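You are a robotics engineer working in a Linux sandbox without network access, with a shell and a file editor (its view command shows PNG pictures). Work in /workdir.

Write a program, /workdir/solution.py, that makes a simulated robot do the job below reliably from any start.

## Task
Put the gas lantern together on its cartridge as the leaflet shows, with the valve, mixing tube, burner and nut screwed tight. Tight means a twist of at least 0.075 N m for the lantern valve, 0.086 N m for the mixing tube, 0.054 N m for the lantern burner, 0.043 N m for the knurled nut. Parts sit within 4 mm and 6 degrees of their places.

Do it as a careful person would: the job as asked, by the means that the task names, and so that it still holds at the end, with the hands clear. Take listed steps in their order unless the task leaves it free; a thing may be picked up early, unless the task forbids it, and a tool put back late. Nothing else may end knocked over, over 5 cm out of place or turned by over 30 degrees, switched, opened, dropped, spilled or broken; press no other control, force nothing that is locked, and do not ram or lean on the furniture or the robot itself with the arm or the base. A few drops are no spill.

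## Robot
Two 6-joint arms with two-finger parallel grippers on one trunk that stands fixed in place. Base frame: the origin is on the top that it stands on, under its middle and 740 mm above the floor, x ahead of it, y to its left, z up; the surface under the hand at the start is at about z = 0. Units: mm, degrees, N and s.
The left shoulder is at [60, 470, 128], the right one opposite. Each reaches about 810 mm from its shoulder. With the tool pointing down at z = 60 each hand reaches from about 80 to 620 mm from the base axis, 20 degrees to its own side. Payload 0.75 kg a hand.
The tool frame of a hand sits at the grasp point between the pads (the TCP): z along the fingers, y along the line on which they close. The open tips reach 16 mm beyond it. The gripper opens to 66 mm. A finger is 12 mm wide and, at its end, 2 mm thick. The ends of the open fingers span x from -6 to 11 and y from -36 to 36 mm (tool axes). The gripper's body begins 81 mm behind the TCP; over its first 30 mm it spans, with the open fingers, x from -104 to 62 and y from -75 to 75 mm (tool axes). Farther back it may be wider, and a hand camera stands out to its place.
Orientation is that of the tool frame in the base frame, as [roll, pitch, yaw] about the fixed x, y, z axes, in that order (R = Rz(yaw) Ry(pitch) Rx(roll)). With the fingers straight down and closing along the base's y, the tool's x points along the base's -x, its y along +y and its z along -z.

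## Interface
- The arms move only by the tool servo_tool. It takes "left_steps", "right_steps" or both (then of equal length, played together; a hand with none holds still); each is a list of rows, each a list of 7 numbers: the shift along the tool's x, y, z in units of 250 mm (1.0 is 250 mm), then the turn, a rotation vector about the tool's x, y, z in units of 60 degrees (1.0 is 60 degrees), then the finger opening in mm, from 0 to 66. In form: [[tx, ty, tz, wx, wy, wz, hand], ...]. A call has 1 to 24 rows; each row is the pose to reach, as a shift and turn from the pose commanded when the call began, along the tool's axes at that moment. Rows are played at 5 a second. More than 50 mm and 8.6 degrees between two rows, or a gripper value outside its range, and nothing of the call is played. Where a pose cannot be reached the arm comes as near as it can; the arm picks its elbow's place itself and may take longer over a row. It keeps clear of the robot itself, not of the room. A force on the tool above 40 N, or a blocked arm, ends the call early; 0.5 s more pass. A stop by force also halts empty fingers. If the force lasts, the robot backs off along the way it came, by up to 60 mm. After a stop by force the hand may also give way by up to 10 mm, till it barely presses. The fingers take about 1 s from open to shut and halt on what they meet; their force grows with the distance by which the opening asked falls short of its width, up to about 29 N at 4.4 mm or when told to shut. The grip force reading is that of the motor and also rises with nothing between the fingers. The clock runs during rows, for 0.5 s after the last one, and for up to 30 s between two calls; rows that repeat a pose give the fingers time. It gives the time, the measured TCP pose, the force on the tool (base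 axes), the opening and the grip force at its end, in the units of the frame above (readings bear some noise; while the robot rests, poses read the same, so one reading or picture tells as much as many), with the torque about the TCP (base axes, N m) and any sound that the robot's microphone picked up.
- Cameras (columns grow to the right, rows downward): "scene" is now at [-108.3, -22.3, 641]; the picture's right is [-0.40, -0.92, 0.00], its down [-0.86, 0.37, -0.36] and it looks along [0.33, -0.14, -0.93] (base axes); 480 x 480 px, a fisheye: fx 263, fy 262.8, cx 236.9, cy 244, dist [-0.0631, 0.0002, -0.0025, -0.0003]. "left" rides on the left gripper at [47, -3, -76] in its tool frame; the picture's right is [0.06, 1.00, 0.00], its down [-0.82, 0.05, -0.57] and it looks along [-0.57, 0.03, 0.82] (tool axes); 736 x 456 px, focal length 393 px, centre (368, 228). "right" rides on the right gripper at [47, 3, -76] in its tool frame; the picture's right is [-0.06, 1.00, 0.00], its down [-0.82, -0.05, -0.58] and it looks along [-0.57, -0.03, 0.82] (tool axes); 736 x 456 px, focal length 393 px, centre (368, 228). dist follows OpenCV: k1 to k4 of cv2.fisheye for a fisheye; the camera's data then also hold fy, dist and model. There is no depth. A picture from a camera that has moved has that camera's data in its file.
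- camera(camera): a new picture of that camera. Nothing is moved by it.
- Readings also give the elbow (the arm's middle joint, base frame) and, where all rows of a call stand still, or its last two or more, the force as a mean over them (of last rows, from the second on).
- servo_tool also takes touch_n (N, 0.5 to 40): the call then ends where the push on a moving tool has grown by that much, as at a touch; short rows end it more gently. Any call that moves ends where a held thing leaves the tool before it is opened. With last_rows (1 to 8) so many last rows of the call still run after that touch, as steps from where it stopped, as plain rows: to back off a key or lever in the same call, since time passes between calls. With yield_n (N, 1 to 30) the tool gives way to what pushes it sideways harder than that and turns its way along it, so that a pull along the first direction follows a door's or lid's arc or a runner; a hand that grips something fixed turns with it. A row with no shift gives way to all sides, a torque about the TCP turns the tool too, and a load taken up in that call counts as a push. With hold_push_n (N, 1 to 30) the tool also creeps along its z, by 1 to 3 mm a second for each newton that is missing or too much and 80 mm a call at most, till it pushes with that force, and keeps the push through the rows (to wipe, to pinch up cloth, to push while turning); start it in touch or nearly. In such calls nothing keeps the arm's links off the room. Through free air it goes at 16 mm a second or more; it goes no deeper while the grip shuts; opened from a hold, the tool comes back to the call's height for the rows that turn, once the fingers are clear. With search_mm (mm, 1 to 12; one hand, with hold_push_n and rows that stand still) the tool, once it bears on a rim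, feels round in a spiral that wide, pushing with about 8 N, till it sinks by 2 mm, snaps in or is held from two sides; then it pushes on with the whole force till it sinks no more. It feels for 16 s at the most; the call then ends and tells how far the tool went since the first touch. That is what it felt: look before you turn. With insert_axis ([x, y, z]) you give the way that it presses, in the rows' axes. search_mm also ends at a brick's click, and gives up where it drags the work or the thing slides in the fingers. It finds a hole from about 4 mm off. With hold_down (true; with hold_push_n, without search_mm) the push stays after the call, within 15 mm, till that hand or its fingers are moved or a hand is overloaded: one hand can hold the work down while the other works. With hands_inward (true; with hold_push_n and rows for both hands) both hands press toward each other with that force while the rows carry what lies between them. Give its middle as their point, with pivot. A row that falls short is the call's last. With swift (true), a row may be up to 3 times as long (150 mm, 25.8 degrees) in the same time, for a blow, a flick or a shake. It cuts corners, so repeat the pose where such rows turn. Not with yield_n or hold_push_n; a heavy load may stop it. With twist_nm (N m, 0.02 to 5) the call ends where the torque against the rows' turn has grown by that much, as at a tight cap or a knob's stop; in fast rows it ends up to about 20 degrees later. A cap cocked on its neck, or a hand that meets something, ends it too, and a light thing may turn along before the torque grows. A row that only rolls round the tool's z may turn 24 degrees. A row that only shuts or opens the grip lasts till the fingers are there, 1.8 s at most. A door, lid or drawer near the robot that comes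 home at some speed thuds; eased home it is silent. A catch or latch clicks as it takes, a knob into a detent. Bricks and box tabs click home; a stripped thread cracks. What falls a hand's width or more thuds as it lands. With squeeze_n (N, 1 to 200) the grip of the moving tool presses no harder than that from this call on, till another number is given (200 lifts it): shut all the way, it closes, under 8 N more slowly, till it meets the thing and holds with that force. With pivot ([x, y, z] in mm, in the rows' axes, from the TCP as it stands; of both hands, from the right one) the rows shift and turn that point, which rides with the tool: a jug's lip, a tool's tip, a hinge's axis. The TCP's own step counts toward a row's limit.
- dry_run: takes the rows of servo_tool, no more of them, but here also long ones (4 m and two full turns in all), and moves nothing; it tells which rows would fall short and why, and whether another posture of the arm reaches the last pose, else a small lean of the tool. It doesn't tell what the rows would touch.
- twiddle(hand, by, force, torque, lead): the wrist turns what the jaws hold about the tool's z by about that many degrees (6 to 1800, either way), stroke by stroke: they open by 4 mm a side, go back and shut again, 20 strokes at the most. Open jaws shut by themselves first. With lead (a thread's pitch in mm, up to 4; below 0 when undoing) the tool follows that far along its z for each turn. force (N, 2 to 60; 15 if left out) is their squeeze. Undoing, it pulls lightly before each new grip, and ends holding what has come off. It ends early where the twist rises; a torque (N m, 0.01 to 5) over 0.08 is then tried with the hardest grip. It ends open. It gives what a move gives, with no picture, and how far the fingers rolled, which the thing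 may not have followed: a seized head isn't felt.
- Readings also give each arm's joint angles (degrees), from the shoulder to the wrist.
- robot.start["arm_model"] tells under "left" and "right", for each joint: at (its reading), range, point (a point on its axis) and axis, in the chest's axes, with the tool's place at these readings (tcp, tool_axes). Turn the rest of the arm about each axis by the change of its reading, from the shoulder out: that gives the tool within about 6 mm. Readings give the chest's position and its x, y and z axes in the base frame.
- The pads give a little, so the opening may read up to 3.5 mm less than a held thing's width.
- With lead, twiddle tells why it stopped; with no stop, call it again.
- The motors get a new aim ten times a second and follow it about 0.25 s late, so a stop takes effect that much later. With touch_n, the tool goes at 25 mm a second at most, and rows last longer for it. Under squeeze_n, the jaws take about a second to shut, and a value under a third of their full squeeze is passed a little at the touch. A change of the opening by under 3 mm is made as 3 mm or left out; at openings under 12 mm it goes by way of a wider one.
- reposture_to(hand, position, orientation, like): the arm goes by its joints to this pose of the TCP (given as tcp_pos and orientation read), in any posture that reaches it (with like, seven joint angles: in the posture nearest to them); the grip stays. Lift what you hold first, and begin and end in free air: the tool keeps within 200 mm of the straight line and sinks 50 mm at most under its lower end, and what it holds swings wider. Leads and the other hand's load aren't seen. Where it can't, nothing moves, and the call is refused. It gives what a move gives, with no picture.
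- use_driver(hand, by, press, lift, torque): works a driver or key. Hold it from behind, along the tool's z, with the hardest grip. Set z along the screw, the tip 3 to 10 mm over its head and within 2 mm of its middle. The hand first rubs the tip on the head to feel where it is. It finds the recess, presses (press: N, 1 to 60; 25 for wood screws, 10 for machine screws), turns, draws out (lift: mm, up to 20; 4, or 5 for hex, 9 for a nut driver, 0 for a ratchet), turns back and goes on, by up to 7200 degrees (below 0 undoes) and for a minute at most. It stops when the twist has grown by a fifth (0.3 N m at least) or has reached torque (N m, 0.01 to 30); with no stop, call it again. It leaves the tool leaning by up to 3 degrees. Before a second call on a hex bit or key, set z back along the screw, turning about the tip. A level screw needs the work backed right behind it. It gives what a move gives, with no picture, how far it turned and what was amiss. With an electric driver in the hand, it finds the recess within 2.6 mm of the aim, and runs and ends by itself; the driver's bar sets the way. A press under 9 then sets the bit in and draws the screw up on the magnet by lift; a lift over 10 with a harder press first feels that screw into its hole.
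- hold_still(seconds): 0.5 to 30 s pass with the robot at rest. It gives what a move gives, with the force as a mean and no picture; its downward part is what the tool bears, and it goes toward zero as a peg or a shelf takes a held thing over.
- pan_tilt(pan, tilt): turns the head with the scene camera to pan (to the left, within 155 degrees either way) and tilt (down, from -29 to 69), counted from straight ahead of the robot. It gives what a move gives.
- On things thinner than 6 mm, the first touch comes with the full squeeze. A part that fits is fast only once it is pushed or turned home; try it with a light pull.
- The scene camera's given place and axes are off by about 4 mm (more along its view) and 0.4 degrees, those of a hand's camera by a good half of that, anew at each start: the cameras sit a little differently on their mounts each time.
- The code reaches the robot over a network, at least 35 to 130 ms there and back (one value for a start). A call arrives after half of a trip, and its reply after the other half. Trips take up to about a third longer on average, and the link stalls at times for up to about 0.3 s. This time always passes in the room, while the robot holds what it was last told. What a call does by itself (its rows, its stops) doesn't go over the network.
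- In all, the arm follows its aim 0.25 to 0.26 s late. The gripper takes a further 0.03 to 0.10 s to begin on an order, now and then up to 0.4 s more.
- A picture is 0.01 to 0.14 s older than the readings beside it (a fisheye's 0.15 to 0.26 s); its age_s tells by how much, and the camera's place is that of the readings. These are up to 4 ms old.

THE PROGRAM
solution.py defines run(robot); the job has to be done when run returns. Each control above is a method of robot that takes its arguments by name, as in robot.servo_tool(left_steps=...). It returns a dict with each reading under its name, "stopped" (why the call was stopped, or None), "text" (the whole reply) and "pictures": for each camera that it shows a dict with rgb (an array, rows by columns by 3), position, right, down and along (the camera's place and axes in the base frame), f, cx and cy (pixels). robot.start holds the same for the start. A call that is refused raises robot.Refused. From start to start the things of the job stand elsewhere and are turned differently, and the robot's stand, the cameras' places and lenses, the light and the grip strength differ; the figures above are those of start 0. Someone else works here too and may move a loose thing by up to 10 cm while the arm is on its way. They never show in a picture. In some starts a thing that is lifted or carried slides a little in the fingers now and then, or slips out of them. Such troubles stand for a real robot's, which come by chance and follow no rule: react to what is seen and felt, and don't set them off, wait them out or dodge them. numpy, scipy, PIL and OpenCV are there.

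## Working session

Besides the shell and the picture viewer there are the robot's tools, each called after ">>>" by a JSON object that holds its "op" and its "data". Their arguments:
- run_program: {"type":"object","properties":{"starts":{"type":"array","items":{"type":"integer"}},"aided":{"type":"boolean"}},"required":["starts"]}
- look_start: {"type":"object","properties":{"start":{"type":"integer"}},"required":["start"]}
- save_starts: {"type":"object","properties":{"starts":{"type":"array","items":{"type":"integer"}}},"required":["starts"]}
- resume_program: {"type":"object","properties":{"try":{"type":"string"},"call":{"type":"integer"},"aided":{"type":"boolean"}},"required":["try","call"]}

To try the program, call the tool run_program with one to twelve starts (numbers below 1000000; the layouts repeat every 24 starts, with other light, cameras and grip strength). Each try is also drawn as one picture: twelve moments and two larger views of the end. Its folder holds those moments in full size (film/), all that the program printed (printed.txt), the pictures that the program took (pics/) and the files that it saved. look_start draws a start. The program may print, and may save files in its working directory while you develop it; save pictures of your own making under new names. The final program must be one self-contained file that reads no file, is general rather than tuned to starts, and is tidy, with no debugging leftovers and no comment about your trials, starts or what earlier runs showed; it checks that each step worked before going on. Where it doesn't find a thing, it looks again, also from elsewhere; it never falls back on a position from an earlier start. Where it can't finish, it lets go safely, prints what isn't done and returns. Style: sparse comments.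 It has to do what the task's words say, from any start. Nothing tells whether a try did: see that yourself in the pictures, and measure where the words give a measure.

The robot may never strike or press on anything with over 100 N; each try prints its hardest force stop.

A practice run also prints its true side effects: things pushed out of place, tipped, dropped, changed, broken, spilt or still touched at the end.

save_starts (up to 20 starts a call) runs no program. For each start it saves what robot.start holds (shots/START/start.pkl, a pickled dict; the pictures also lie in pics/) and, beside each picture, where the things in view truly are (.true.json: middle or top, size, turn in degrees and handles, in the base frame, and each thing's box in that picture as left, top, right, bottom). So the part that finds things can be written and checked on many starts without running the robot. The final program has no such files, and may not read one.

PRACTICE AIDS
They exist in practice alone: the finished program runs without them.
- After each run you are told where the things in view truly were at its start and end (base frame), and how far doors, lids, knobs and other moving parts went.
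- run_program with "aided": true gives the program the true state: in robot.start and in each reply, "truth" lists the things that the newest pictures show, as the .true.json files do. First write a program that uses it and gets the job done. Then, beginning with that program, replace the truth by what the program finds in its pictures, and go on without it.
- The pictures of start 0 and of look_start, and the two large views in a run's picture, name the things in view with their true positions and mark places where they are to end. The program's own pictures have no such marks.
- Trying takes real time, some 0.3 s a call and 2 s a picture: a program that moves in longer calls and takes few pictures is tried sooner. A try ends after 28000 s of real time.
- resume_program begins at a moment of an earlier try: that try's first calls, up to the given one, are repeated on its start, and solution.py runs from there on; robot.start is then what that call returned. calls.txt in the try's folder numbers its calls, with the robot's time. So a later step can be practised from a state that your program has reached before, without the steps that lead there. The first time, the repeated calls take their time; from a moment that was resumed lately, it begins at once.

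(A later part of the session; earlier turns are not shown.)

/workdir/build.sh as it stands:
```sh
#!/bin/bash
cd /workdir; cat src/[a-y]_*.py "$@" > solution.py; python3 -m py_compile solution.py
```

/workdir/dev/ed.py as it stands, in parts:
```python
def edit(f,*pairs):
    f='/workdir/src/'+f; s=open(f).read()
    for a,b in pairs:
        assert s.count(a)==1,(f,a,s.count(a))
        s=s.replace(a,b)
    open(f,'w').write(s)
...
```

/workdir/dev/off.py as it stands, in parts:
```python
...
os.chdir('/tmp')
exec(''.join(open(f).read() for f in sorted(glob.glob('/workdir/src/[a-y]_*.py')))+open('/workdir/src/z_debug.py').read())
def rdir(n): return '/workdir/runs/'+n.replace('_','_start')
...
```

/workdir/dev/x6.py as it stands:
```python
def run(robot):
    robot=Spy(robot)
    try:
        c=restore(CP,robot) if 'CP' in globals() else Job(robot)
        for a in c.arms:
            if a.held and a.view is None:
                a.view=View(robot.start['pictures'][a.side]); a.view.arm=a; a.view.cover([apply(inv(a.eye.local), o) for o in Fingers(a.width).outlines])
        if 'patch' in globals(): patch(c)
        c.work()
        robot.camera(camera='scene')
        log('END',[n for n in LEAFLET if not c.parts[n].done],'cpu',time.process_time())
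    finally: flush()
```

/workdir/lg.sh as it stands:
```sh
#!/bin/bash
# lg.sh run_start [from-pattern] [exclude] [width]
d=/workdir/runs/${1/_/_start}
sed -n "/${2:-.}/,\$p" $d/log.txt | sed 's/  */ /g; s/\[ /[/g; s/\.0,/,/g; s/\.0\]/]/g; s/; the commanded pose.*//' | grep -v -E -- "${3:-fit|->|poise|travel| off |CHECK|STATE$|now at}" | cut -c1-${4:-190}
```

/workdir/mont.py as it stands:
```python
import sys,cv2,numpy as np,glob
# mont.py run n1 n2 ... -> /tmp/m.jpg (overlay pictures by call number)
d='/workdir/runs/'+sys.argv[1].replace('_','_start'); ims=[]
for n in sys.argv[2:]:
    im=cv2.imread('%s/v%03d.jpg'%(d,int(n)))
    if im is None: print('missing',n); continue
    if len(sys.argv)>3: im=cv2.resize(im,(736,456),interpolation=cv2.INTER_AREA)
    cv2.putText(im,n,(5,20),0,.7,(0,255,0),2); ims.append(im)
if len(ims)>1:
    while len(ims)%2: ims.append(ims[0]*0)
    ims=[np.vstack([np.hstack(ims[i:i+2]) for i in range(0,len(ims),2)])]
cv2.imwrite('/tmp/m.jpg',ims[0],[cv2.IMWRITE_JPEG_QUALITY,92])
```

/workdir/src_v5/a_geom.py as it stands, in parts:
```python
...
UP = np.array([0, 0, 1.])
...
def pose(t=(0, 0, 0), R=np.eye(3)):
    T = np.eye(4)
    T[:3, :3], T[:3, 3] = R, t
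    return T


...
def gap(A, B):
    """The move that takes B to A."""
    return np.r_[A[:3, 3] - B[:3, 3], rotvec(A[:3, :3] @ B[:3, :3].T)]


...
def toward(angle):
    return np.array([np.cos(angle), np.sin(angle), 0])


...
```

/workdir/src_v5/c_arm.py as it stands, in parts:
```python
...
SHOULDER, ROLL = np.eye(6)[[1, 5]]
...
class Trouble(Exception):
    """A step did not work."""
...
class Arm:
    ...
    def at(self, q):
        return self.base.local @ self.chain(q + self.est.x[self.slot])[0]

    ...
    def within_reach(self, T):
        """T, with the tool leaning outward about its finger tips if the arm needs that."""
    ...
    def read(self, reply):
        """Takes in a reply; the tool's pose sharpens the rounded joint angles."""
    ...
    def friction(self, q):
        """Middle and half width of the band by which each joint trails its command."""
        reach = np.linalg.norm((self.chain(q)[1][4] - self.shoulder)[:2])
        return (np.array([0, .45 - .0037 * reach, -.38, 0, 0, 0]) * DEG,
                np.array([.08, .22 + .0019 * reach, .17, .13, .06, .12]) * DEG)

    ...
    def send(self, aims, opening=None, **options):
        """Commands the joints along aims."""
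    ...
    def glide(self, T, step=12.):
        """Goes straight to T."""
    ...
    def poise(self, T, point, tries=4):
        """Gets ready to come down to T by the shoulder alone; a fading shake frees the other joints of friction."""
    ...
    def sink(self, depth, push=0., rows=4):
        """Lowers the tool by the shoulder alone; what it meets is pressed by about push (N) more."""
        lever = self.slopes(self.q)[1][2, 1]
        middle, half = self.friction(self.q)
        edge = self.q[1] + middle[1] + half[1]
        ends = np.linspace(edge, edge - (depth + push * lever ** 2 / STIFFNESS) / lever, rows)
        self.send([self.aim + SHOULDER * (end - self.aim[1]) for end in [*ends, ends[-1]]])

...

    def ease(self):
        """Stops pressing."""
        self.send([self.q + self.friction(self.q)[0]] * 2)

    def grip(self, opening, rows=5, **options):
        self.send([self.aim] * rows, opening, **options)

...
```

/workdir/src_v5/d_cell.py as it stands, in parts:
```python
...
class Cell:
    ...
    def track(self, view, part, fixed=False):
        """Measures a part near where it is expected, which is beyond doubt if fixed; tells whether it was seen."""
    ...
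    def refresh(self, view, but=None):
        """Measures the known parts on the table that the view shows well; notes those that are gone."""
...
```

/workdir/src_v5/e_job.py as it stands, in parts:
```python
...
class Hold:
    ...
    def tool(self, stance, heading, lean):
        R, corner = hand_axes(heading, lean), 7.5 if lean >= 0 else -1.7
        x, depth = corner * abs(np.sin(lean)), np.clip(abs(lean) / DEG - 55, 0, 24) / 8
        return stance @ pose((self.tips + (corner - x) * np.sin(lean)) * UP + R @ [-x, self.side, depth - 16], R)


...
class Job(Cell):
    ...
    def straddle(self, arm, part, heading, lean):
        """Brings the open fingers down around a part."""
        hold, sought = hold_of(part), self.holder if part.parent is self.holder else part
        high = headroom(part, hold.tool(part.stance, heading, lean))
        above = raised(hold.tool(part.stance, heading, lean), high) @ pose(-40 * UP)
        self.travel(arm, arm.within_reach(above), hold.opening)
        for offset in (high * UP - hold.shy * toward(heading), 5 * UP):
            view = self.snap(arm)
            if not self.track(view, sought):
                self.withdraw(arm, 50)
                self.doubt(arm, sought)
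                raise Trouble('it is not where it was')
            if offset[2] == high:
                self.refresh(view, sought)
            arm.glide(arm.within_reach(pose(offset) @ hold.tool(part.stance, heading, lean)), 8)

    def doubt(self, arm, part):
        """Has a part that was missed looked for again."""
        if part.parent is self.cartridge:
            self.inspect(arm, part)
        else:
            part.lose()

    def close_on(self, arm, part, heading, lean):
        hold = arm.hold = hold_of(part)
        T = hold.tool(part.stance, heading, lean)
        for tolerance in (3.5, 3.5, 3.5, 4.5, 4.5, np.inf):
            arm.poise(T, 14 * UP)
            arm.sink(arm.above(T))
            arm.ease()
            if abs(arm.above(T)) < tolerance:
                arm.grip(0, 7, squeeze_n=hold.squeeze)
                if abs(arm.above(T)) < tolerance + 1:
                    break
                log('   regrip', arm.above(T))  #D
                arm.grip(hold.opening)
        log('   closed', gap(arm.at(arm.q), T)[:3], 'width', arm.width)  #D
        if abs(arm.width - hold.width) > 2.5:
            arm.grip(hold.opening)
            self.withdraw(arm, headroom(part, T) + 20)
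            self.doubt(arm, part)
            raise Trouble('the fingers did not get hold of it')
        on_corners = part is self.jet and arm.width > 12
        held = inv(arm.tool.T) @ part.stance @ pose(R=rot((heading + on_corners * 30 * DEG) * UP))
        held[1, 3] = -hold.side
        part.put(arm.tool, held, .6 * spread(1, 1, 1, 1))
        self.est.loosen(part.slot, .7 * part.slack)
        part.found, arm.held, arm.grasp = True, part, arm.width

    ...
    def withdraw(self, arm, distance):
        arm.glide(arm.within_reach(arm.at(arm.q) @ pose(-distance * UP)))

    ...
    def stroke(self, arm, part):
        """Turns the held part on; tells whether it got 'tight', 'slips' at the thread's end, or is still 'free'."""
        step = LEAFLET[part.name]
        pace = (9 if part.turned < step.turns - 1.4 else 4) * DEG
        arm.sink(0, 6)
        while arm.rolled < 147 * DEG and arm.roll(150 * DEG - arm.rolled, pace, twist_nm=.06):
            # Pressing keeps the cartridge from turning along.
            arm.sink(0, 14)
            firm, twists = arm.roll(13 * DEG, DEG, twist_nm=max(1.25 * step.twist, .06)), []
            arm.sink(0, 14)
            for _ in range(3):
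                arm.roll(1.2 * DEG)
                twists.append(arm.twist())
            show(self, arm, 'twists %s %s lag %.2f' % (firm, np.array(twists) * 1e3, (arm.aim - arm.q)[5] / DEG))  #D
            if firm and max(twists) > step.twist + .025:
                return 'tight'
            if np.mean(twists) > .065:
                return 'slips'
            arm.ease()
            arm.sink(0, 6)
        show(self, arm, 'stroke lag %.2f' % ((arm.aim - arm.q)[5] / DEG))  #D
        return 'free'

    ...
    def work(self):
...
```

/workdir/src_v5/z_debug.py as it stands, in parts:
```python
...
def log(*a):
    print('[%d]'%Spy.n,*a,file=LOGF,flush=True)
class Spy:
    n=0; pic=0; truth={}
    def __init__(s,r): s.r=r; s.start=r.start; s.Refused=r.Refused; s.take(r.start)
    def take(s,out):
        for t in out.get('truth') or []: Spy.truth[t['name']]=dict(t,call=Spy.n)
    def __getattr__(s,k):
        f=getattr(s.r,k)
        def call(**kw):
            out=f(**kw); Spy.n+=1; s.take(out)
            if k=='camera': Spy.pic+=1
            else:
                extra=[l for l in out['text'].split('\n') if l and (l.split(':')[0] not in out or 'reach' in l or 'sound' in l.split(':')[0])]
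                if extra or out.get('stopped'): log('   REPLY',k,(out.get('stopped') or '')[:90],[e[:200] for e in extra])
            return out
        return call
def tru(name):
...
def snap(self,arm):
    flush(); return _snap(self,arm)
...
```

```bash
cd /workdir && ./lg.sh 038_34 "CHECKPOINT burner$" "travel|CHECK|poise|cartridge (sc|Tr)|seat|tube" 170 | head -90; python3 dev/miss.py 'runs/038*/log.txt' | tail -30
```

```text
[357] plan mantle 28.9 right [30. 172.23 78.77] 
[360] fit mantle score 0.69 n 161 share 1.00 d 168 (0.1s)
[360] -> mantle True surprise 3.4 moved [-0.04 0.44 0.03] [0.06 -0. -0. ]
[362] fit mantle score 0.62 n 215 share 1.00 d 128 (0.1s)
[362] fit mantle score 0.61 n 214 share 1.00 d 128 (0.0s)
[362] -> mantle True surprise 0.8 moved [-0.1 0.08 0.06] [0.03 0.01 -0. ]
[368] closed [0.14 -0.43 0.84] width 27.0
[371] fit mantle score 0.62 n 173 share 0.73 d 109 (0.1s)
[371] fit mantle score 0.62 n 173 share 0.73 d 109 (0.0s)
[371] -> mantle True surprise 0.1 moved [-0.06 -0.1 -0.1 ] [0.12 0.14 -0. ]
[371] held [9.9 0.11 27.23] [-29.75 -0.16] width 27.0 T([203, -418] z[33, 63] y67.0 t0 @371)
[371] vantage 0.96 [-16.36 -82.39 0. ]
[373] fit mantle score 0.65 n 171 share 0.73 d 109 (0.1s)
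[373] -> mantle True surprise 0.2 moved [0.04 0.13 -0.1 ] [-0.1 0. 0. ]
[373] fit burner score 0.66 n 63 share 1.00 d 243 (0.0s)
[373] -> burner True surprise 0.1 moved [0.02 -0. 0.04] [-0. -0.01 -0. ]
[373] vantage True True foot [-13.6 -83.06 271.83] lag1 -1.2 q6 -2.0 Mz 0.02 w 27.0 in [9.82 0.1 27.39] [-29.84 -0.15] T([117, -186] z[272, 302] y-27.0 t1 @373)
[376] fit mantle score 0.65 n 171 share 0.73 d 109 (0.1s)
[376] -> mantle True surprise 0.2 moved [0.04 0.05 -0.06] [-0.07 -0.03 0. ]
[376] fit burner score 0.71 n 74 share 0.32 d 194 (0.1s)
[376] -> burner True surprise 6.2 moved [-0.01 0.13 0.34] [-0.13 -0.09 0. ]
[381] gate foot [0.5 3.07 251.94] lag1 0.4 q6 -1.4 Mz -0.02 w 27.0
[382] fit mantle score 0.50 n 187 share 0.76 d 107 (0.1s)
[382] fit mantle score 0.48 n 195 share 0.76 d 106 (0.1s)
[382] -> mantle False surprise 134.2 moved [0. 0. 0.] [0. 0. 0.]
[382] fit burner score 0.83 n 66 share 0.29 d 176 (0.1s)
[382] -> burner True surprise 1.0 moved [-0.13 0.03 0.02] [-0.01 -0.01 0. ]
[382] TROUBLE mantle it slid in the fingers < assemble mount lower w [65.9, 27]
[383] truth T([132, -100] z[250, 285] y-27.0 t10 @383) T([123, -103] z[0, 95] y89.0 t0 @383)
[384] vantage 0.96 [-16.36 -82.39 0. ]
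[386] fit mantle score 0.53 n 185 share 0.76 d 107 (0.2s)
[386] fit mantle score 0.40 n 162 share 0.79 d 109 (0.1s)
[386] -> mantle False surprise 127.2 moved [0. 0. 0.] [0. 0. 0.]
[386] fit burner score 0.71 n 91 share 1.00 d 243 (0.1s)
[386] -> burner True surprise 1.5 moved [0.08 -0.09 -0.2 ] [-0.02 -0.01 -0. ]
[386] vantage False True foot [-14.23 -79.07 275.97] lag1 -1.0 q6 -2.0 Mz 0.02 w 27.0 in [9.79 0.07 27.47] [-29.89 -0.11] T([117, -183] z[275, 309] y-26.0 t9 @386)
[386] TROUBLE mantle it is not seen in the hand < assemble mount lower w [65.9, 27]
[387] truth T([116, -183] z[274, 309] y-26.0 t9 @387) T([123, -103] z[0, 95] y89.0 t0 @387)
[387] vantage 0.96 [-16.36 -82.39 0. ]
[389] fit mantle score 0.55 n 187 share 0.76 d 107 (0.1s)
[389] fit mantle score 0.38 n 165 share 0.79 d 109 (0.1s)
[389] -> mantle False surprise 101.9 moved [0. 0. 0.] [0. 0. 0.]
[389] -> mantle True surprise 16.3 moved [-0.49 -2.58 0.69] [-8.4 1.6 -0.02]
[389] fit burner score 0.73 n 84 share 1.00 d 244 (0.1s)
[389] -> burner True surprise 0.4 moved [0.06 0.02 0.05] [0.01 -0.01 -0. ]
[389] vantage True True foot [-14.93 -83.2 276.15] lag1 -1.0 q6 -2.1 Mz 0.04 w 27.0 in [11.71 0.06 25.55] [-38.44 -0.06] T([116, -185] z[274, 309] y-26.0 t9 @389)
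[392] fit mantle score 0.58 n 188 share 0.76 d 106 (0.1s)
[392] fit mantle score 0.58 n 188 share 0.76 d 106 (0.0s)
[392] -> mantle True surprise 0.3 moved [-0.04 -0.21 0.04] [-0.21 0.05 -0. ]
[392] fit burner score 0.67 n 72 share 0.28 d 183 (0.1s)
[392] -> burner True surprise 1.4 moved [-0.06 -0.02 -0.08] [0.02 -0.01 0. ]
[395] gate foot [0.76 4.26 250.32] lag1 0.2 q6 -1.5 Mz 0.02 w 27.0
[396] fit mantle score 0.31 n 196 share 0.75 d 105 (0.1s)
[396] fit mantle score 0.41 n 157 share 0.75 d 99 (0.0s)
[396] fit burner score 0.80 n 60 share 0.24 d 166 (0.1s)
[396] -> burner True surprise 3.8 moved [-0.07 -0.04 -0.14] [0.04 0. 0. ]
[396] TROUBLE mantle it slid in the fingers < assemble mount lower w [65.9, 27]
[397] truth T([132, -99] z[249, 287] y-26.0 t16 @397) T([123, -103] z[0, 95] y89.0 t0 @397)
[413] fit mantle score 0.65 n 106 share 1.00 d 250 (2.1s)
[413] fit mantle score 0.65 n 106 share 1.00 d 250 (0.0s)
[413] -> mantle True surprise 0.3 moved [-0.23 -0.09 -0.05] [-0. 0. 0.]
[413] STATE
[413] plan mantle 28.1 right [15. 156.13 78.73] 
[416] fit mantle score 0.69 n 161 share 1.00 d 169 (0.1s)
[416] -> mantle True surprise 0.3 moved [0.09 0.06 -0.06] [0.02 0. 0. ]
[418] fit mantle score 0.63 n 211 share 1.00 d 132 (0.1s)
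[418] fit mantle score 0.63 n 211 share 1.00 d 132 (0.0s)
[418] -> mantle True surprise 0.7 moved [-0.14 -0.03 0.05] [0. -0. -0.]
[426] closed [1.33 -0.27 0.46] width 27.7
[429] fit mantle score 0.64 n 176 share 0.70 d 112 (0.1s)
[429] fit mantle score 0.64 n 176 share 0.70 d 112 (0.0s)
[429] -> mantle True surprise 0.4 moved [0.26 -0.33 -0.1 ] [-0.01 0.44 0. ]
[429] held [3.98 0.2 27.85] [-14.29 -0.45] width 27.7 T([205, -418] z[36, 67] y67.0 t0 @429)
[429] vantage 1.14 [-7.62 -38.25 0. ]
[431] fit mantle score 0.75 n 176 share 0.70 d 112 (0.1s)
[431] -> mantle True surprise 1.0 moved [-0.01 -0.13 -0.14] [-0.44 0.1 -0. ]
[431] fit burner score 0.68 n 87 share 1.00 d 222 (0.1s)
[431] -> burner True surprise 0.2 moved [0.03 0.03 0.01] [0.01 0. -0. ]
[431] vantage True True foot [-5.96 -38.89 271.32] lag1 0.1 q6 -1.3 Mz 0.04 w 27.7 in [4.14 0.18 27.96] [-14.75 -0.46] T([125, -142] z[271, 302] y-11.0 t1 @431)
[434] fit mantle score 0.72 n 173 share 0.70 d 112 (0.1s)
[434] -> mantle True surprise 0.2 moved [0.01 -0.04 -0.04] [-0.15 0.01 -0. ]
[434] fit burner score 0.71 n 147 share 0.77 d 204 (0.1s)
[434] -> burner True surprise 1.3 moved [-0.07 0.24 0.02] [0.03 0.02 0. ]
[437] gate foot [0.3 1.75 250.92] lag1 0.2 q6 -0.9 Mz -0.05 w 27.7
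[438] fit mantle score 0.70 n 175 share 0.71 d 111 (0.1s)
[438] -> mantle True surprise 13.9 moved [-0.07 -0.53 0.02] [-1.6 0.22 0.01]
[438] fit burner score 0.73 n 165 share 0.88 d 186 (0.1s)
[438] -> burner True surprise 0.8 moved [-0.01 0.12 0.05] [0.01 0. 0. ]
[441] rests foot [0.12 0.82 183.87] lag1 0.4 q6 -0.6 Mz 0.02 w 27.7
[445] fit burner score 0.63 n 156 share 1.00 d 167 (0.2s)
038_start25 MISS  
     JUMP 565:hood(nut/gate)n253 k0 1.2 676:hood(nut/rest)n267 k0 9.0
038_start26 MISS  
     JUMP 534:nut(hood/take)n40 k0 3.0
038_start28 MISS  
     JUMP 
038_start30 MISS  
     JUMP 245:seat(tube/gate)n701 k0 0.8 599:hood(nut/gate)n263 k0 0.9
038_start31 MISS 567:guard/carry0.36 
     JUMP 250:seat(tube/gate)n680 k0 1.2
038_start34 MISS 382:mantle/gate0.5 396:mantle/gate0.31 
     JUMP 
038_start37 MISS  
     JUMP 677:hood(nut/rest)n291 k0 1.1
038_start42 MISS  
     JUMP 600:hood(nut/gate)n252 k0 1.4
```

```bash
cd /workdir && ./lg.sh 038_25 "CHECKPOINT nut_held" "travel|CHECK|poise|fit" 170 | tail -42; grep -h "turned" runs/038_*/log.txt | grep -E "tight|slips" | awk '{print $3,$5,$6}' | tr '\n' ';'
```

```text
[597] -> nut True surprise 5.3 moved [0.72 -0.07 -0.19] [0.37 0.12 0.3 ]
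[597] now at [0.56 -0.05 255.15] T([172, 3] z[254, 274] y121.0 t0 @597) T([180, 3] z[0, 95] y-90.0 t0 @597)
[601] closed [0.02 0.18 -0.24] width 25.2
[604] stroke lag -0.34 foot [2. -0.83 249.37] lag1 0.2 q6 -149.7 Mz 0.02 w 24.5
[606] turned 2.18 of 6.7 free
[608] -> hood True surprise 0.2 moved [0.04 -0.05 0.02] [0. 0.02 0.01]
[608] -> nut True surprise 4.3 moved [0.62 -0.11 0.24] [0.33 0.11 0.23]
[608] now at [0.5 -0.08 254.51] T([172, 3] z[253, 273] y174.0 t0 @608) T([181, 3] z[0, 95] y-90.0 t0 @608)
[615] closed [0.34 -3. -2.1 ] width 24.9
[618] stroke lag -0.20 foot [1.92 -0.78 245.92] lag1 0.1 q6 -149.8 Mz 0.03 w 24.4
[620] turned 3.06 of 6.7 free
[622] -> hood True surprise 0.9 moved [0.53 0.19 0. ] [0.01 0.02 0. ]
[622] -> nut True surprise 4.3 moved [0.62 -0.09 -0.13] [0.35 0.18 0.2 ]
[622] now at [0.5 -0.07 253.51] T([172, 3] z[252, 272] y-150.0 t0 @622) T([181, 2] z[0, 95] y-91.0 t0 @622)
[627] closed [-0.2 -0.21 -0.15] width 25.2
[630] stroke lag -0.49 foot [1.02 -0.98 247.44] lag1 -0.2 q6 -149.5 Mz 0.03 w 24.9
[632] turned 3.94 of 6.7 free
[634] -> hood True surprise 0.3 moved [-0.08 -0.32 -0.03] [-0. 0.01 0.01]
[634] -> nut True surprise 2.3 moved [0.43 0.03 0.22] [0.33 0.16 0.12]
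[634] now at [0.35 0.02 252.88] T([173, 2] z[251, 271] y-100.0 t0 @634) T([181, 2] z[0, 95] y-91.0 t0 @634)
[638] closed [0.15 -0.52 -2.56] width 24.9
[641] stroke lag -0.32 foot [0.92 -0.6 248.82] lag1 0.1 q6 -149.7 Mz 0.02 w 24.4
[643] turned 4.83 of 6.7 free
[645] -> hood True surprise 0.6 moved [0.36 -0.17 -0.06] [0.01 0.01 0. ]
[645] -> nut True surprise 2.2 moved [0.37 0.17 -0.17] [0.36 0.02 0.08]
[645] now at [0.31 0.13 251.87] T([173, 2] z[251, 271] y-61.0 t0 @645) T([181, 2] z[0, 95] y-91.0 t0 @645)
[649] closed [-0.61 0.11 -0.24] width 25.2
[652] stroke lag -0.36 foot [0.72 0.05 250.43] lag1 0.1 q6 -149.6 Mz 0.01 w 25.2
[654] turned 5.71 of 6.7 free
[656] -> hood True surprise 0.1 moved [-0.18 0.18 -0.01] [-0. -0. -0.]
[656] -> nut True surprise 3.3 moved [0.5 -0.11 -0.01] [0.39 0.23 0.12]
[656] now at [0.42 -0.09 250.98] T([173, 2] z[250, 270] y-18.0 t0 @656) T([181, 2] z[0, 95] y-91.0 t0 @656)
[660] closed [-0.3 0.28 0.06] width 24.9
[663] REPLY servo_tool stopped in row 9 (left hand): the torque grew by the amount asked
[665] REPLY servo_tool stopped in row 4 (left hand): the torque grew by the amount asked
[672] twists True [149.51 135.75 115.42] lag -1.22 foot [0.68 -0. 245.62] lag1 1.7 q6 49.7 Mz 0.18 w 24.4
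[674] turned 6.04 of 6.7 tight
[676] -> hood False surprise 222.4 moved [0. 0. 0.] [0. 0. 0.]
[676] -> hood True surprise 3.2 moved [6.35 8.97 0.11] [-0.06 -0.11 -0.35]
[676] -> nut True surprise 6.1 moved [-0.7 0.09 0.19] [-0.08 -0.39 -3.83]
[676] inspect [-0.49 0.03 1.43] [-0.34 0.08] T([178, 12] z[249, 269] y-132.0 t0 @676) T([186, 12] z[0, 95] y-91.0 t0 @676)
[678] END [] cpu 87.449964032
3.00 3.2 tight;3.05 3.2 tight;3.02 3.2 tight;6.04 6.7 tight;2.99 3.2 tight;3.03 3.2 tight;3.00 3.2 tight;6.06 6.7 tight;3.00 3.2 tight;3.26 3.2 tight;3.01 3.2 tight;6.06 6.7 tight;2.99 3.2 tight;3.04 3.2 tight;3.02 3.2 tight;6.11 6.7 tight;3.03 3.2 slips;3.07 3.2 tight;3.56 3.2 tight;2.98 3.2 tight;6.09 6.7 tight;2.99 3.2 tight;3.04 3.2 tight;2.99 3.2 tight;6.02 6.7 tight;3.01 3.2 tight;3.05 3.2 tight;3.01 3.2 tight;6.07 6.7 tight;2.99 3.2 tight;3.03 3.2 tight;3.01 3.2 tight;6.10 6.7 tight;
```

```bash
cd /workdir && python3 mont.py 038_25 656 676 && sed -n 660,677p runs/038_start25/calls.txt | tr '\n' ';'; cat dev/mk.py; ./lg.sh 038_25 "plan nut" "travel|CHECK|poise|fit|->" 170 | head -20
```

```text
660 1388.2 s servo_tool;661 1389.8 s servo_tool;662 1398.2 s servo_tool;663 1401.7 s servo_tool;664 1403.3 s servo_tool;665 1404.6 s servo_tool;666 1406.2 s servo_tool;667 1407.2 s servo_tool;668 1408.6 s hold_still;669 1409.6 s servo_tool;670 1411.0 s hold_still;671 1412.0 s servo_tool;672 1413.4 s hold_still;673 1414.4 s servo_tool;674 1416.2 s servo_tool;675 1418.2 s servo_tool;676 1418.3 s camera;677 1423.9 s servo_tool;import sys,zlib,base64
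# usage: mk.py run_dir tag  -> dev/cp.py with CP data; prints call number
import pickletools,pickle,io
d=open('%s/cp_%s.pkl'%(sys.argv[1],sys.argv[2]),'rb').read()
open('dev/cp.py','w').write("CP=%r\n"%base64.b64encode(zlib.compress(d)).decode())
print([l for l in open(sys.argv[1]+'/log.txt') if 'CHECKPOINT '+sys.argv[2] in l])
[539] plan nut 34.6 right [15. 101.45 77.36] 
[551] closed [-0.84 -0.43 -0.32] width 25.1
[554] held [3.17 -0.02 21.75] [-14.68 0.2 ] width 25.1 T([0, -169] z[36, 56] y-101.0 t1 @554)
[554] vantage 0.97 [38.1 -73.62 0. ]
[556] vantage True True foot [38.58 -74.17 273.09] lag1 0.2 q6 -5.1 Mz 0.05 w 25.1 in [3.17 -0.03 21.74] [-14.7 0.32] T([209, -72] z[273, 293] y-125.0 t0 @556)
[564] gate foot [-0.61 0.23 257.13] lag1 0.2 q6 3.1 Mz 0.02 w 25.1
[566] rests foot [0.85 1.89 255.57] lag1 0.2 q6 3.2 Mz 0.03 w 25.1
[580] closed [0.37 -1.48 -3.38] width 24.9
[582] stroke lag -0.46 foot [0.87 -2.45 256.56] lag1 0.2 q6 -149.5 Mz 0.01 w 24.8
[584] turned 0.42 of 6.7 free
[586] now at [0.67 -0.23 256.2 ] T([171, 3] z[255, 275] y86.0 t0 @586) T([180, 3] z[0, 95] y-89.0 t0 @586)
[590] closed [-0.16 -0.21 2.61] width 25.1
[593] stroke lag -0.51 foot [2.37 -1.4 250.3 ] lag1 -0.1 q6 -149.5 Mz 0.04 w 24.8
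[595] turned 1.30 of 6.7 free
[597] now at [0.56 -0.05 255.15] T([172, 3] z[254, 274] y121.0 t0 @597) T([180, 3] z[0, 95] y-90.0 t0 @597)
[601] closed [0.02 0.18 -0.24] width 25.2
[604] stroke lag -0.34 foot [2. -0.83 249.37] lag1 0.2 q6 -149.7 Mz 0.02 w 24.5
[606] turned 2.18 of 6.7 free
[608] now at [0.5 -0.08 254.51] T([172, 3] z[253, 273] y174.0 t0 @608) T([181, 3] z[0, 95] y-90.0 t0 @608)
[615] closed [0.34 -3. -2.1 ] width 24.9
```

View /tmp/m.jpg

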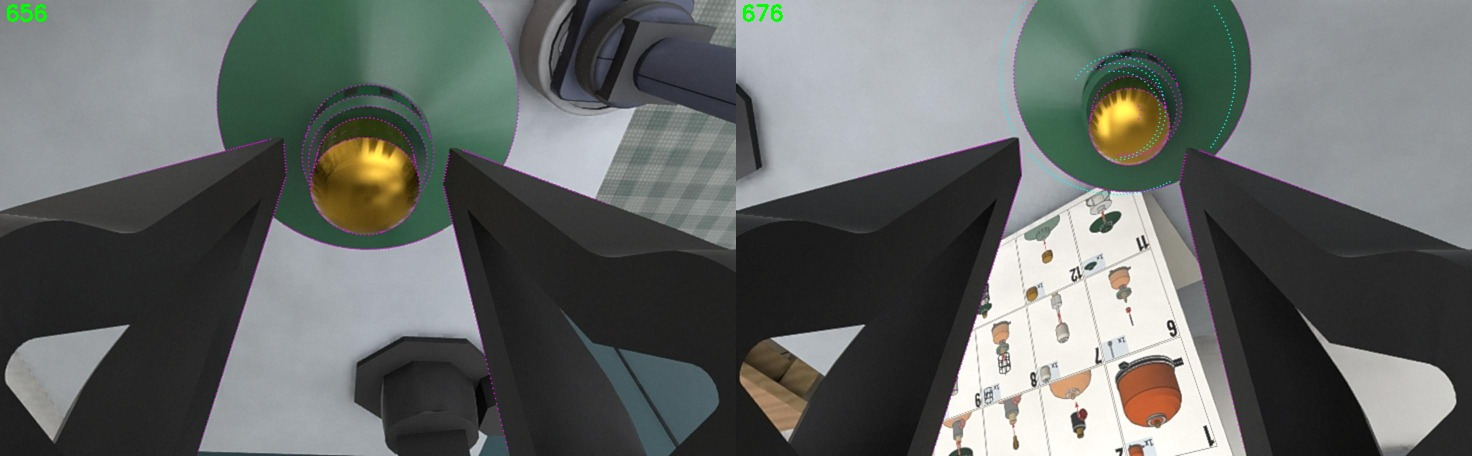

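```bash
cd /workdir && python3 - <<'E'
exec(open('dev/ed.py').read())
edit('src/z_debug.py',("""            if k=='camera': Spy.pic+=1
            else:
""","""            if k=='camera': Spy.pic+=1
            else:
                side='right' if 'right_steps' in kw else 'left' if 'left_steps' in kw else Spy.side; Spy.side=side
                import sys
                print(Spy.n,side[0],'<'.join(sys._getframe(i).f_code.co_name for i in (2,3,4)),out[side+'_tcp_pos'],out[side+'_orientation'],'F',out[side+'_ft_force'],'w',out[side+'_gripper_width'],file=POSEF,flush=True)
"""),("class Spy:\n    n=0;","POSEF=open('poses.txt','w')\nclass Spy:\n    side='left'; n=0;"))
E
python3 dev/mk.py runs/038_start25 nut_held && ./build.sh src/z_debug.py dev/cp.py dev/x6.py
```

```text
['[554] CHECKPOINT nut_held\n']Traceback (most recent call last):
  File "<stdin>", line 2, in <module>
  File "<string>", line 2, in edit
FileNotFoundError: [Errno 2] No such file or directory: '/workdir/src/src/z_debug.py'
```

>>> {"op": "resume_program", "data": {"try": "038_start25", "call": 554, "aided": true}}

```text
start 25: the program ran to its end; ended at 1416 s after 123 calls; force stops 0; side effects: none; picture: runs/039_start25/film.png
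truly, at the start (base frame, mm): globe seat middle [85.0, 311.0, 8.0], turned -91.0 degrees; mesh mantle middle [234.0, 211.0, 15.0], turned -96.0 degrees; wire guard middle [264.0, -137.0, 36.0], turned -88.0 degrees; glass globe middle [211.0, -285.0, 50.0], turned -59.0 degrees; heat shield middle [121.0, -165.0, 7.0], turned -87.0 degrees; lantern hood middle [5.0, -291.0, 13.0], turned -85.0 degrees; lantern valve middle [87.0, 164.0, 22.0], turned -79.0 degrees; mixing tube middle [278.0, 149.0, 28.0], turned -63.0 degrees; lantern burner middle [385.0, 172.0, 47.0], turned -90.0 degrees; knurled nut middle [0.0, -161.0, 10.0], turned -101.0 degrees; lantern leaflet middle [452.0, -227.0, 133.0], turned -80.0 degrees; gas cartridge middle [178.0, 0.0, 48.0], turned -90.0 degrees; jet holder middle [165.0, 122.0, 6.0], turned -96.0 degrees
truly, at the end (base frame, mm): globe seat middle [172.0, 3.0, 124.0], turned -70.0 degrees; wire guard middle [173.0, 3.0, 155.0], turned -52.0 degrees; glass globe middle [172.0, 3.0, 169.0], turned -38.0 degrees; lantern hood middle [172.0, 3.0, 237.0], turned 166.0 degrees; knurled nut middle [172.0, 3.0, 259.0], turned -132.0 degrees; lantern leaflet middle [452.0, -227.0, 133.0], turned -80.0 degrees; jet holder middle [166.0, 124.0, 6.0], turned -96.0 degrees
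The lantern is put together.
```

```bash
cd /workdir && python3 - <<'E'
exec(open('dev/ed.py').read())
edit('z_debug.py',("""            if k=='camera': Spy.pic+=1
            else:
""","""            if k=='camera': Spy.pic+=1
            else:
                side='right' if 'right_steps' in kw else 'left' if 'left_steps' in kw else Spy.side; Spy.side=side
                import sys
                print(Spy.n,side[0],'<'.join(sys._getframe(i).f_code.co_name for i in (2,3,4)),out[side+'_tcp_pos'],out[side+'_orientation'],'F',out[side+'_ft_force'],'w',out[side+'_gripper_width'],file=POSEF,flush=True)
"""),("class Spy:\n    n=0;","POSEF=open('poses.txt','w')\nclass Spy:\n    side='left'; n=0;"))
E
cat > solution.py <<'E'
def run(robot):
    s=robot.start
    print([s['left_'+k] for k in ('tcp_pos','orientation','ft_force','gripper_width')])
    r=robot.camera(camera='scene')
    print([(t['name'],t['centre'],t['tilt']) for t in r['truth'] if t['name'] in ('gas cartridge','knurled nut','lantern hood','globe seat')])
E
```

```text
(no output)
```

>>> {"op": "resume_program", "data": {"try": "038_start25", "call": 672, "aided": true}}

```text
start 25: the program ran to its end; ended at 1413 s after 1 calls; force stops 0; side effects: lan nut is still touched; picture: runs/040_start25/film.png
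truly, at the start (base frame, mm): globe seat middle [85.0, 311.0, 8.0], turned -91.0 degrees; mesh mantle middle [234.0, 211.0, 15.0], turned -96.0 degrees; wire guard middle [264.0, -137.0, 36.0], turned -88.0 degrees; glass globe middle [211.0, -285.0, 50.0], turned -59.0 degrees; heat shield middle [121.0, -165.0, 7.0], turned -87.0 degrees; lantern hood middle [5.0, -291.0, 13.0], turned -85.0 degrees; lantern valve middle [87.0, 164.0, 22.0], turned -79.0 degrees; mixing tube middle [278.0, 149.0, 28.0], turned -63.0 degrees; lantern burner middle [385.0, 172.0, 47.0], turned -90.0 degrees; knurled nut middle [0.0, -161.0, 10.0], turned -101.0 degrees; lantern leaflet middle [452.0, -227.0, 133.0], turned -80.0 degrees; gas cartridge middle [178.0, 0.0, 48.0], turned -90.0 degrees; jet holder middle [165.0, 122.0, 6.0], turned -96.0 degrees
truly, at the end (base frame, mm): globe seat middle [173.0, 2.0, 124.0], turned -70.0 degrees; wire guard middle [174.0, 2.0, 155.0], turned -52.0 degrees; glass globe middle [173.0, 2.0, 169.0], turned -39.0 degrees; lantern hood middle [172.0, 3.0, 237.0], turned 165.0 degrees; knurled nut middle [173.0, 2.0, 259.0], turned -132.0 degrees; gas cartridge middle [181.0, 2.0, 48.0], turned -91.0 degrees; jet holder middle [166.0, 124.0, 6.0], turned -96.0 degrees; lantern leaflet middle [452.0, -227.0, 133.0], turned -80.0 degrees
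[[166.2, -0.8, 267.1], [-177.7, -1.2, 152.3], [-1.1, 5.6, 6.7], 24.4]
[('globe seat', [173.0, 2.0, 124.0], 0), ('lantern hood', [172.0, 3.0, 237.0], 0), ('knurled nut', [173.0, 2.0, 259.0], 0), ('gas cartridge', [181.0, 2.0, 48.0], 0)]
```

>>> {"op": "resume_program", "data": {"try": "038_start25", "call": 674, "aided": true}}

```text
start 25: the program ran to its end; ended at 1416 s after 1 calls; force stops 0; side effects: lan nut is still touched; picture: runs/041_start25/film.png
truly, at the start (base frame, mm): globe seat middle [85.0, 311.0, 8.0], turned -91.0 degrees; mesh mantle middle [234.0, 211.0, 15.0], turned -96.0 degrees; wire guard middle [264.0, -137.0, 36.0], turned -88.0 degrees; glass globe middle [211.0, -285.0, 50.0], turned -59.0 degrees; heat shield middle [121.0, -165.0, 7.0], turned -87.0 degrees; lantern hood middle [5.0, -291.0, 13.0], turned -85.0 degrees; lantern valve middle [87.0, 164.0, 22.0], turned -79.0 degrees; mixing tube middle [278.0, 149.0, 28.0], turned -63.0 degrees; lantern burner middle [385.0, 172.0, 47.0], turned -90.0 degrees; knurled nut middle [0.0, -161.0, 10.0], turned -101.0 degrees; lantern leaflet middle [452.0, -227.0, 133.0], turned -80.0 degrees; gas cartridge middle [178.0, 0.0, 48.0], turned -90.0 degrees; jet holder middle [165.0, 122.0, 6.0], turned -96.0 degrees
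truly, at the end (base frame, mm): globe seat middle [178.0, 11.0, 124.0], turned -71.0 degrees; wire guard middle [179.0, 11.0, 156.0], turned -53.0 degrees; glass globe middle [177.0, 10.0, 170.0], turned -39.0 degrees; lantern hood middle [177.0, 10.0, 237.0], turned 165.0 degrees; knurled nut middle [177.0, 10.0, 260.0], turned -132.0 degrees; gas cartridge middle [186.0, 11.0, 48.0], turned -91.0 degrees; jet holder middle [166.0, 124.0, 6.0], turned -96.0 degrees; lantern leaflet middle [452.0, -227.0, 133.0], turned -80.0 degrees
[[166.9, -0.3, 269.7], [-177.6, -1.2, 153.0], [3.2, -4.3, 1.8], 41.0]
[('globe seat', [178.0, 11.0, 124.0], 1), ('lantern hood', [177.0, 10.0, 237.0], 1), ('knurled nut', [177.0, 10.0, 260.0], 1), ('gas cartridge', [186.0, 11.0, 48.0], 0)]
```

```bash
cd /workdir && python3 - <<'E'
exec(open('dev/ed.py').read())
edit('c_arm.py',('''    def ease(self):
        """Stops pressing."""
        self.send([self.q + self.friction(self.q)[0]] * 2)
''','''    def ease(self, fully=False):
        """Stops pressing; if fully, also by what the shoulder's friction would keep up."""
        middle, half = self.friction(self.q)
        self.send([self.q + middle - .8 * fully * SHOULDER * half] * 2)
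'''))
edit('e_job.py',('''        arm.ease()
        arm.grip(arm.hold.opening)

    def leave''','''        arm.ease(fully=True)
        arm.grip(arm.hold.opening)

    def leave'''),
('''        arm.sink(0, 6)
        while arm.rolled''','''        push = 6 if part.turned < 1 else 2.5
        arm.sink(0, push)
        while arm.rolled'''),
('''            arm.ease()
            arm.sink(0, 6)
''','''            arm.ease()
            arm.sink(0, push)
'''),
('''        for offset in (high * UP - hold.shy * toward(heading), 5 * UP):
            view = self.snap(arm)
            if not self.track(view, sought):
                self.withdraw(arm, 50)
                self.doubt(arm, sought)
                raise Trouble('it is not where it was')
            if offset[2] == high:
                self.refresh(view, sought)
            arm.glide(arm.within_reach(pose(offset) @ hold.tool(part.stance, heading, lean)), 8)
''','''
        def aim(height, shy=hold.shy):
            return arm.within_reach(pose(height * UP - shy * toward(heading)) @ hold.tool(part.stance, heading, lean))

        self.refresh(self.confirm(arm, sought), sought)
        arm.glide(aim(high), 8)
        self.confirm(arm, sought)
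        log('   hover miss', gap(arm.at(arm.q), aim(high))[:3])  #D
        if np.linalg.norm(gap(arm.at(arm.q), aim(high))[:2]) > (hold.opening - hold.width) / 6:
            arm.poise(aim(high), 14 * UP, tries=2)
        arm.glide(aim(5, 0), 5)
        log('   down miss', gap(arm.at(arm.q), aim(5, 0))[:3])  #D

    def confirm(self, arm, part):
        """Measures a part that is about to be taken; gives the view."""
        view = self.snap(arm)
        if not self.track(view, part):
            self.withdraw(arm, 50)
            self.doubt(arm, part)
            raise Trouble('it is not where it was')
        return view
'''))
E
./build.sh src/z_debug.py dev/cp.py dev/x6.py; for r in 31 37 26 28 30 34 42; do ./lg.sh 038_$r "CHECKPOINT nut_held" | grep -E "stroke|twists|closed" | awk '/closed/{printf "c%s ",$5} /stroke/{printf "z%s w%s | ",$8,$NF} /twists/{print $0}' | cut -c1-260; done
```

```text
c-1.51] z256.38] w24.9 | c-0.36] z255.52] w25.1 | c0.58] z254.94] w24.9 | c1.64] z254.15] w24.9 | c-0.29] z252.87] w24.9 | c-0.95] z252.67] w24.6 | c1.84] z251.07] w25.1 | c0.82] [828] twists True [29.18 60.65 60.36] lag -0.94 foot [0.94 -0.39 251.16] lag1 1.4
[840] twists True [100.09 157.71 148.68] lag -1.04 foot [2.58 -0.27 250.84] lag1 1.4 q6 25.8 Mz 0.17 w 24.6
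c2.74] z255.9 w25.1 | c-0.86] z254.4 w24.6 | c2.12] z254.13] w25.1 | c0.87] z251.89] w24.8 | c3.28] z250.8 w24.8 | c3.44] z247.74] w24.8 | c-2.18] z248.36] w25.1 | c1.35] [673] twists True [113.59 92.38 134.76] lag -1.11 foot [0.3 -1.36 247.54] lag1 1.5 q6 37.
c1.14] z256.69] w24.9 | c0.98] z255.5 w24.9 | c2.06] z254.57] w24.9 | c0.7 z253.89] w24.9 | c0.11] z252.79] w24.9 | c1.75] z251.96] w24.6 | c0.76] z251. w25.2 | c1.81] [706] twists True [125.01 72.79 114.13] lag -0.90 foot [0.05 0.06 250.34] lag1 1.6 q6 40.0 M
c-1.2 z254.7 w24.8 | c-0.8 z251.12] w24.5 | c1.76] z249.35] w25.2 | c-2.54] z251.71] w24.8 | c1.25] z252.26] w25.2 | c-1.25] z250.37] w24.8 | c-3.15] z249.12] w25.2 | c-2.1 [699] twists True [129.47 158.97 239.12] lag -1.07 foot [0.07 -0.04 245.84] lag1 1.7 q6
c-0.96] z255.07] w25.0 | c0.02] z254.35] w24.6 | c1.47] z253.81] w25.0 | c1.29] z251.8 w24.6 | c-1.59] z252.89] w25.0 | c-0.93] z251.47] w25.0 | c0.43] z251.21] w25.0 | c-0.53] [723] twists True [21.31 136.85 123.12] lag 1.33 foot [-2.33 1.82 248.81] lag1 2.0 
z255.98] w24.9 | c1.1 z254.52] w25.1 | c0.31] z254.26] w24.5 | c0.53] z253.38] w25.1 | c0.39] z252.78] w24.7 | c-0.18] z251.93] w25.1 | c-0.08] z251.18] w24.9 | c0.53] [713] twists True [78.63 189.29 229.63] lag 1.72 foot [-0.11 0.87 250.7 ] lag1 1.4 q6 -53.4 
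c-2.36] z255.34] w25.0 | c-2.86] z254.73] w24.6 | c-1.17] z253.71] w25.0 | c2.94] z252.18] w24.6 | c-1.99] z252.15] w25.0 | c-2.46] z251.08] w24.6 | c-1.66] z250.45] w25.0 | c-2.68] [707] twists True [36.57 75.11 74.25] lag -1.14 foot [0.68 -0.92 249.48] lag1 
```

>>> {"op": "resume_program", "data": {"try": "038_start25", "call": 554, "aided": true}}

```text
start 25: the program ran to its end; ended at 1423 s after 129 calls; force stops 0; side effects: none; picture: runs/042_start25/film.png
truly, at the start (base frame, mm): globe seat middle [85.0, 311.0, 8.0], turned -91.0 degrees; mesh mantle middle [234.0, 211.0, 15.0], turned -96.0 degrees; wire guard middle [264.0, -137.0, 36.0], turned -88.0 degrees; glass globe middle [211.0, -285.0, 50.0], turned -59.0 degrees; heat shield middle [121.0, -165.0, 7.0], turned -87.0 degrees; lantern hood middle [5.0, -291.0, 13.0], turned -85.0 degrees; lantern valve middle [87.0, 164.0, 22.0], turned -79.0 degrees; mixing tube middle [278.0, 149.0, 28.0], turned -63.0 degrees; lantern burner middle [385.0, 172.0, 47.0], turned -90.0 degrees; knurled nut middle [0.0, -161.0, 10.0], turned -101.0 degrees; lantern leaflet middle [452.0, -227.0, 133.0], turned -80.0 degrees; gas cartridge middle [178.0, 0.0, 48.0], turned -90.0 degrees; jet holder middle [165.0, 122.0, 6.0], turned -96.0 degrees
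truly, at the end (base frame, mm): globe seat middle [171.0, 3.0, 124.0], turned -68.0 degrees; wire guard middle [173.0, 3.0, 155.0], turned -50.0 degrees; glass globe middle [172.0, 3.0, 169.0], turned -36.0 degrees; lantern hood middle [171.0, 3.0, 237.0], turned 168.0 degrees; knurled nut middle [171.0, 3.0, 259.0], turned -143.0 degrees; lantern leaflet middle [452.0, -227.0, 133.0], turned -80.0 degrees; jet holder middle [166.0, 124.0, 6.0], turned -96.0 degrees
The lantern is put together.
```

```bash
cd /workdir && ./lg.sh 042_25 . "travel|CHECK|poise|fit|->|now at" 170; tail -32 runs/042_start25/poses.txt
```

```text
[554] vantage 0.97 [38.1 -73.62 0. ]
[556] vantage True True foot [38.33 -74.31 272.92] lag1 0.1 q6 -5.2 Mz -0.02 w 25.1 in [3.19 -0.01 21.71] [-14.71 0.23] T([209, -72] z[273, 293] y-125.0 t0 @556)
[564] gate foot [-0.47 0.52 255.67] lag1 0.0 q6 3.3 Mz 0.03 w 25.1
[566] rests foot [0.95 1.26 255.77] lag1 0.2 q6 3.3 Mz -0.02 w 25.1
[574] hover miss [-1.28 -0.75 4.27]
[575] down miss [-2.3 0.87 -0.46]
[589] closed [0.42 0.63 1.07] width 24.9
[591] stroke lag -0.33 foot [0.06 -0.05 253.15] lag1 0.3 q6 -149.5 Mz 0.03 w 24.9
[593] turned 0.42 of 6.7 free
[599] closed [0.4 0.07 0.41] width 25.2
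[602] stroke lag -0.22 foot [2.06 -0.4 249.94] lag1 -0.1 q6 -149.8 Mz 0.04 w 24.4
[604] turned 1.30 of 6.7 free
[610] closed [-0.18 1.5 1.45] width 25.1
[613] stroke lag -0.13 foot [0.88 0.38 254.37] lag1 0.1 q6 -149.9 Mz 0.06 w 25.1
[615] turned 2.18 of 6.7 free
[621] closed [-0.27 1.09 -0.73] width 24.8
[624] stroke lag -0.13 foot [0.71 -0.18 253.58] lag1 0.0 q6 -149.9 Mz 0.04 w 24.8
[626] turned 3.06 of 6.7 free
[632] closed [0.33 1.41 -2.16] width 25.2
[635] stroke lag -0.22 foot [1.65 -0.22 252.55] lag1 -0.1 q6 -149.7 Mz 0.01 w 25.2
[637] turned 3.95 of 6.7 free
[643] closed [0.18 -0.34 -3.71] width 24.9
[646] stroke lag -0.40 foot [0.9 0.44 252.07] lag1 -0.1 q6 -149.6 Mz -0.03 w 24.8
[648] turned 4.83 of 6.7 free
[654] closed [0.13 0.92 0.72] width 25.2
[657] stroke lag -0.19 foot [0.78 -0.02 250.44] lag1 -0.1 q6 -149.8 Mz 0.04 w 25.2
[659] turned 5.71 of 6.7 free
[665] closed [0.18 0.83 1.66] width 25.1
[668] REPLY servo_tool stopped in row 11 (left hand): the torque grew by the amount asked
[670] REPLY servo_tool stopped in row 4 (left hand): the torque grew by the amount asked
[677] twists True [80.94 96.31 118.63] lag -1.21 foot [1.37 0.17 247.65] lag1 1.6 q6 37.9 Mz 0.15 w 24.8
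[679] turned 6.07 of 6.7 tight
[681] inspect [0.02 0.66 1.84] [-0.18 0.42] T([171, 3] z[249, 269] y-143.0 t0 @681) T([180, 3] z[0, 95] y-89.0 t0 @681)
[683] END [] cpu 6.44907561
648 l play<send<grip [164.3, 0.3, 268.7] [177.0, 0.3, -46.9] F [3.2, -12.1, 5.9] w 39.8
649 l play<roll<screw [163.7, 1.4, 275.0] [177.6, -2.3, -89.6] F [0.7, -1.8, -0.9] w 39.8
651 l play<send<poise [163.4, 1.6, 279.9] [177.9, -2.7, -89.6] F [1.0, -1.2, -0.6] w 39.8
652 l play<send<sink [164.3, 0.6, 274.4] [177.8, -2.0, -89.5] F [-2.5, 10.1, -5.9] w 39.8
653 l play<send<ease [164.2, 0.6, 274.5] [177.8, -1.9, -89.5] F [0.3, -5.6, 2.7] w 39.8
654 l play<send<grip [164.3, 0.7, 274.5] [177.8, -1.9, -89.5] F [0.1, -1.8, 0.7] w 25.2
655 l play<send<sink [164.6, 0.2, 274.4] [177.9, -2.1, -89.5] F [0.3, -1.9, 13.2] w 25.2
656 l play<roll<stroke [163.9, -0.1, 272.9] [-178.4, 2.5, 76.5] F [-2.3, 7.1, 0.7] w 25.2
657 l play<roll<stroke [163.8, 0.3, 272.5] [177.2, 0.2, -47.2] F [-2.4, 6.3, 0.6] w 25.2
658 l play<send<ease [163.8, 0.5, 272.7] [177.3, 0.2, -47.2] F [0.3, 0.6, -8.2] w 25.2
659 l play<send<grip [164.0, 0.4, 272.4] [177.2, 0.1, -47.2] F [2.6, -12.4, 6.0] w 40.2
660 l play<roll<screw [164.2, 1.4, 273.9] [178.0, -2.0, -89.6] F [0.1, -0.4, -2.3] w 40.2
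662 l play<send<poise [164.3, 2.9, 281.0] [178.1, -2.7, -89.6] F [-0.3, 3.0, -3.8] w 40.2
663 l play<send<sink [164.5, 1.0, 274.4] [177.8, -2.1, -89.6] F [-0.4, 0.2, 1.7] w 40.2
664 l play<send<ease [164.2, 1.0, 274.4] [177.8, -2.1, -89.6] F [0.9, -1.1, -0.3] w 40.2
665 l play<send<grip [164.2, 1.1, 274.5] [177.8, -2.1, -89.6] F [0.5, -2.0, 0.5] w 25.1
666 l play<send<sink [164.3, 1.0, 274.3] [177.8, -2.1, -89.6] F [-1.9, 9.0, 0.5] w 25.1
667 l play<roll<stroke [164.5, 0.2, 273.6] [-178.2, -2.4, -176.8] F [-2.5, 10.4, 0.3] w 25.1
668 l play<roll<stroke [164.5, 0.1, 272.0] [-177.2, -0.8, 143.5] F [-1.9, 4.8, 1.7] w 24.8
669 l play<send<sink [165.1, -0.6, 271.5] [-177.1, -0.7, 144.1] F [1.0, -4.0, 18.3] w 24.9
670 l play<roll<stroke [164.7, 0.4, 271.3] [-177.4, -0.8, 143.0] F [-2.6, 10.5, -5.9] w 24.8
671 l play<send<sink [165.3, -0.3, 271.2] [-177.3, -0.7, 143.2] F [-0.7, 1.2, 13.5] w 24.8
672 l play<roll<stroke [165.4, -0.5, 271.1] [-177.4, -0.6, 142.8] F [0.4, -2.1, 16.9] w 24.8
673 l twist<stroke<screw [165.4, -0.5, 271.0] [-177.4, -0.6, 142.6] F [0.6, -1.6, 17.2] w 24.8
674 l play<roll<stroke [165.4, -0.4, 270.8] [-177.4, -0.6, 141.7] F [-1.0, 1.8, 12.1] w 24.8
675 l twist<stroke<screw [165.5, -0.4, 270.8] [-177.4, -0.6, 141.5] F [-1.0, 3.6, 12.0] w 24.8
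676 l play<roll<stroke [165.5, -0.5, 270.7] [-177.4, -0.6, 140.7] F [0.5, 2.0, 11.5] w 24.8
677 l twist<stroke<screw [165.5, -0.5, 270.7] [-177.4, -0.6, 140.5] F [-0.1, 1.6, 13.4] w 24.8
678 l play<send<ease [165.2, -0.4, 271.1] [-177.3, -0.5, 140.7] F [4.3, -13.8, 2.7] w 24.8
679 l play<send<grip [164.4, 1.5, 278.3] [-176.6, 0.2, 140.9] F [1.8, -6.3, 2.5] w 39.8
680 l play<send<follow [164.4, 5.1, 323.3] [-174.8, 2.9, 140.9] F [-2.1, 9.2, -6.2] w 39.8
682 l play<send<follow [254.5, 463.0, 252.0] [-176.9, 1.2, -178.4] F [4.7, -0.6, 3.2] w 39.8
```

```bash
cd /workdir && python3 - <<'E'
exec(open('dev/ed.py').read())
edit('e_job.py',('''        push = 6 if part.turned < 1 else 2.5
''','''        # Under a harder push the fingers would creep down the short nut onto the hood.
        push = 2.5 if part.name == 'nut' and part.turned > 1 else 6
'''))
E
cat > final.sh <<'E'
#!/bin/bash
cd /workdir
{ cat src/[a-y]_*.py | grep -v '#D$'; printf '\n\ndef run(robot):\n    Job(robot).work()\n'; } > solution.py
python3 -m py_compile solution.py
E
chmod +x final.sh && ./final.sh && wc solution.py && awk 'length>120{print FILENAME": "FNR": "length}' solution.py | wc -l; python3 -m pyflakes solution.py 2>&1 | head; ./build.sh src/z_debug.py dev/x6.py
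```

```text
 1716 10796 83243 solution.py
14
python3.13: No module named pyflakes
```

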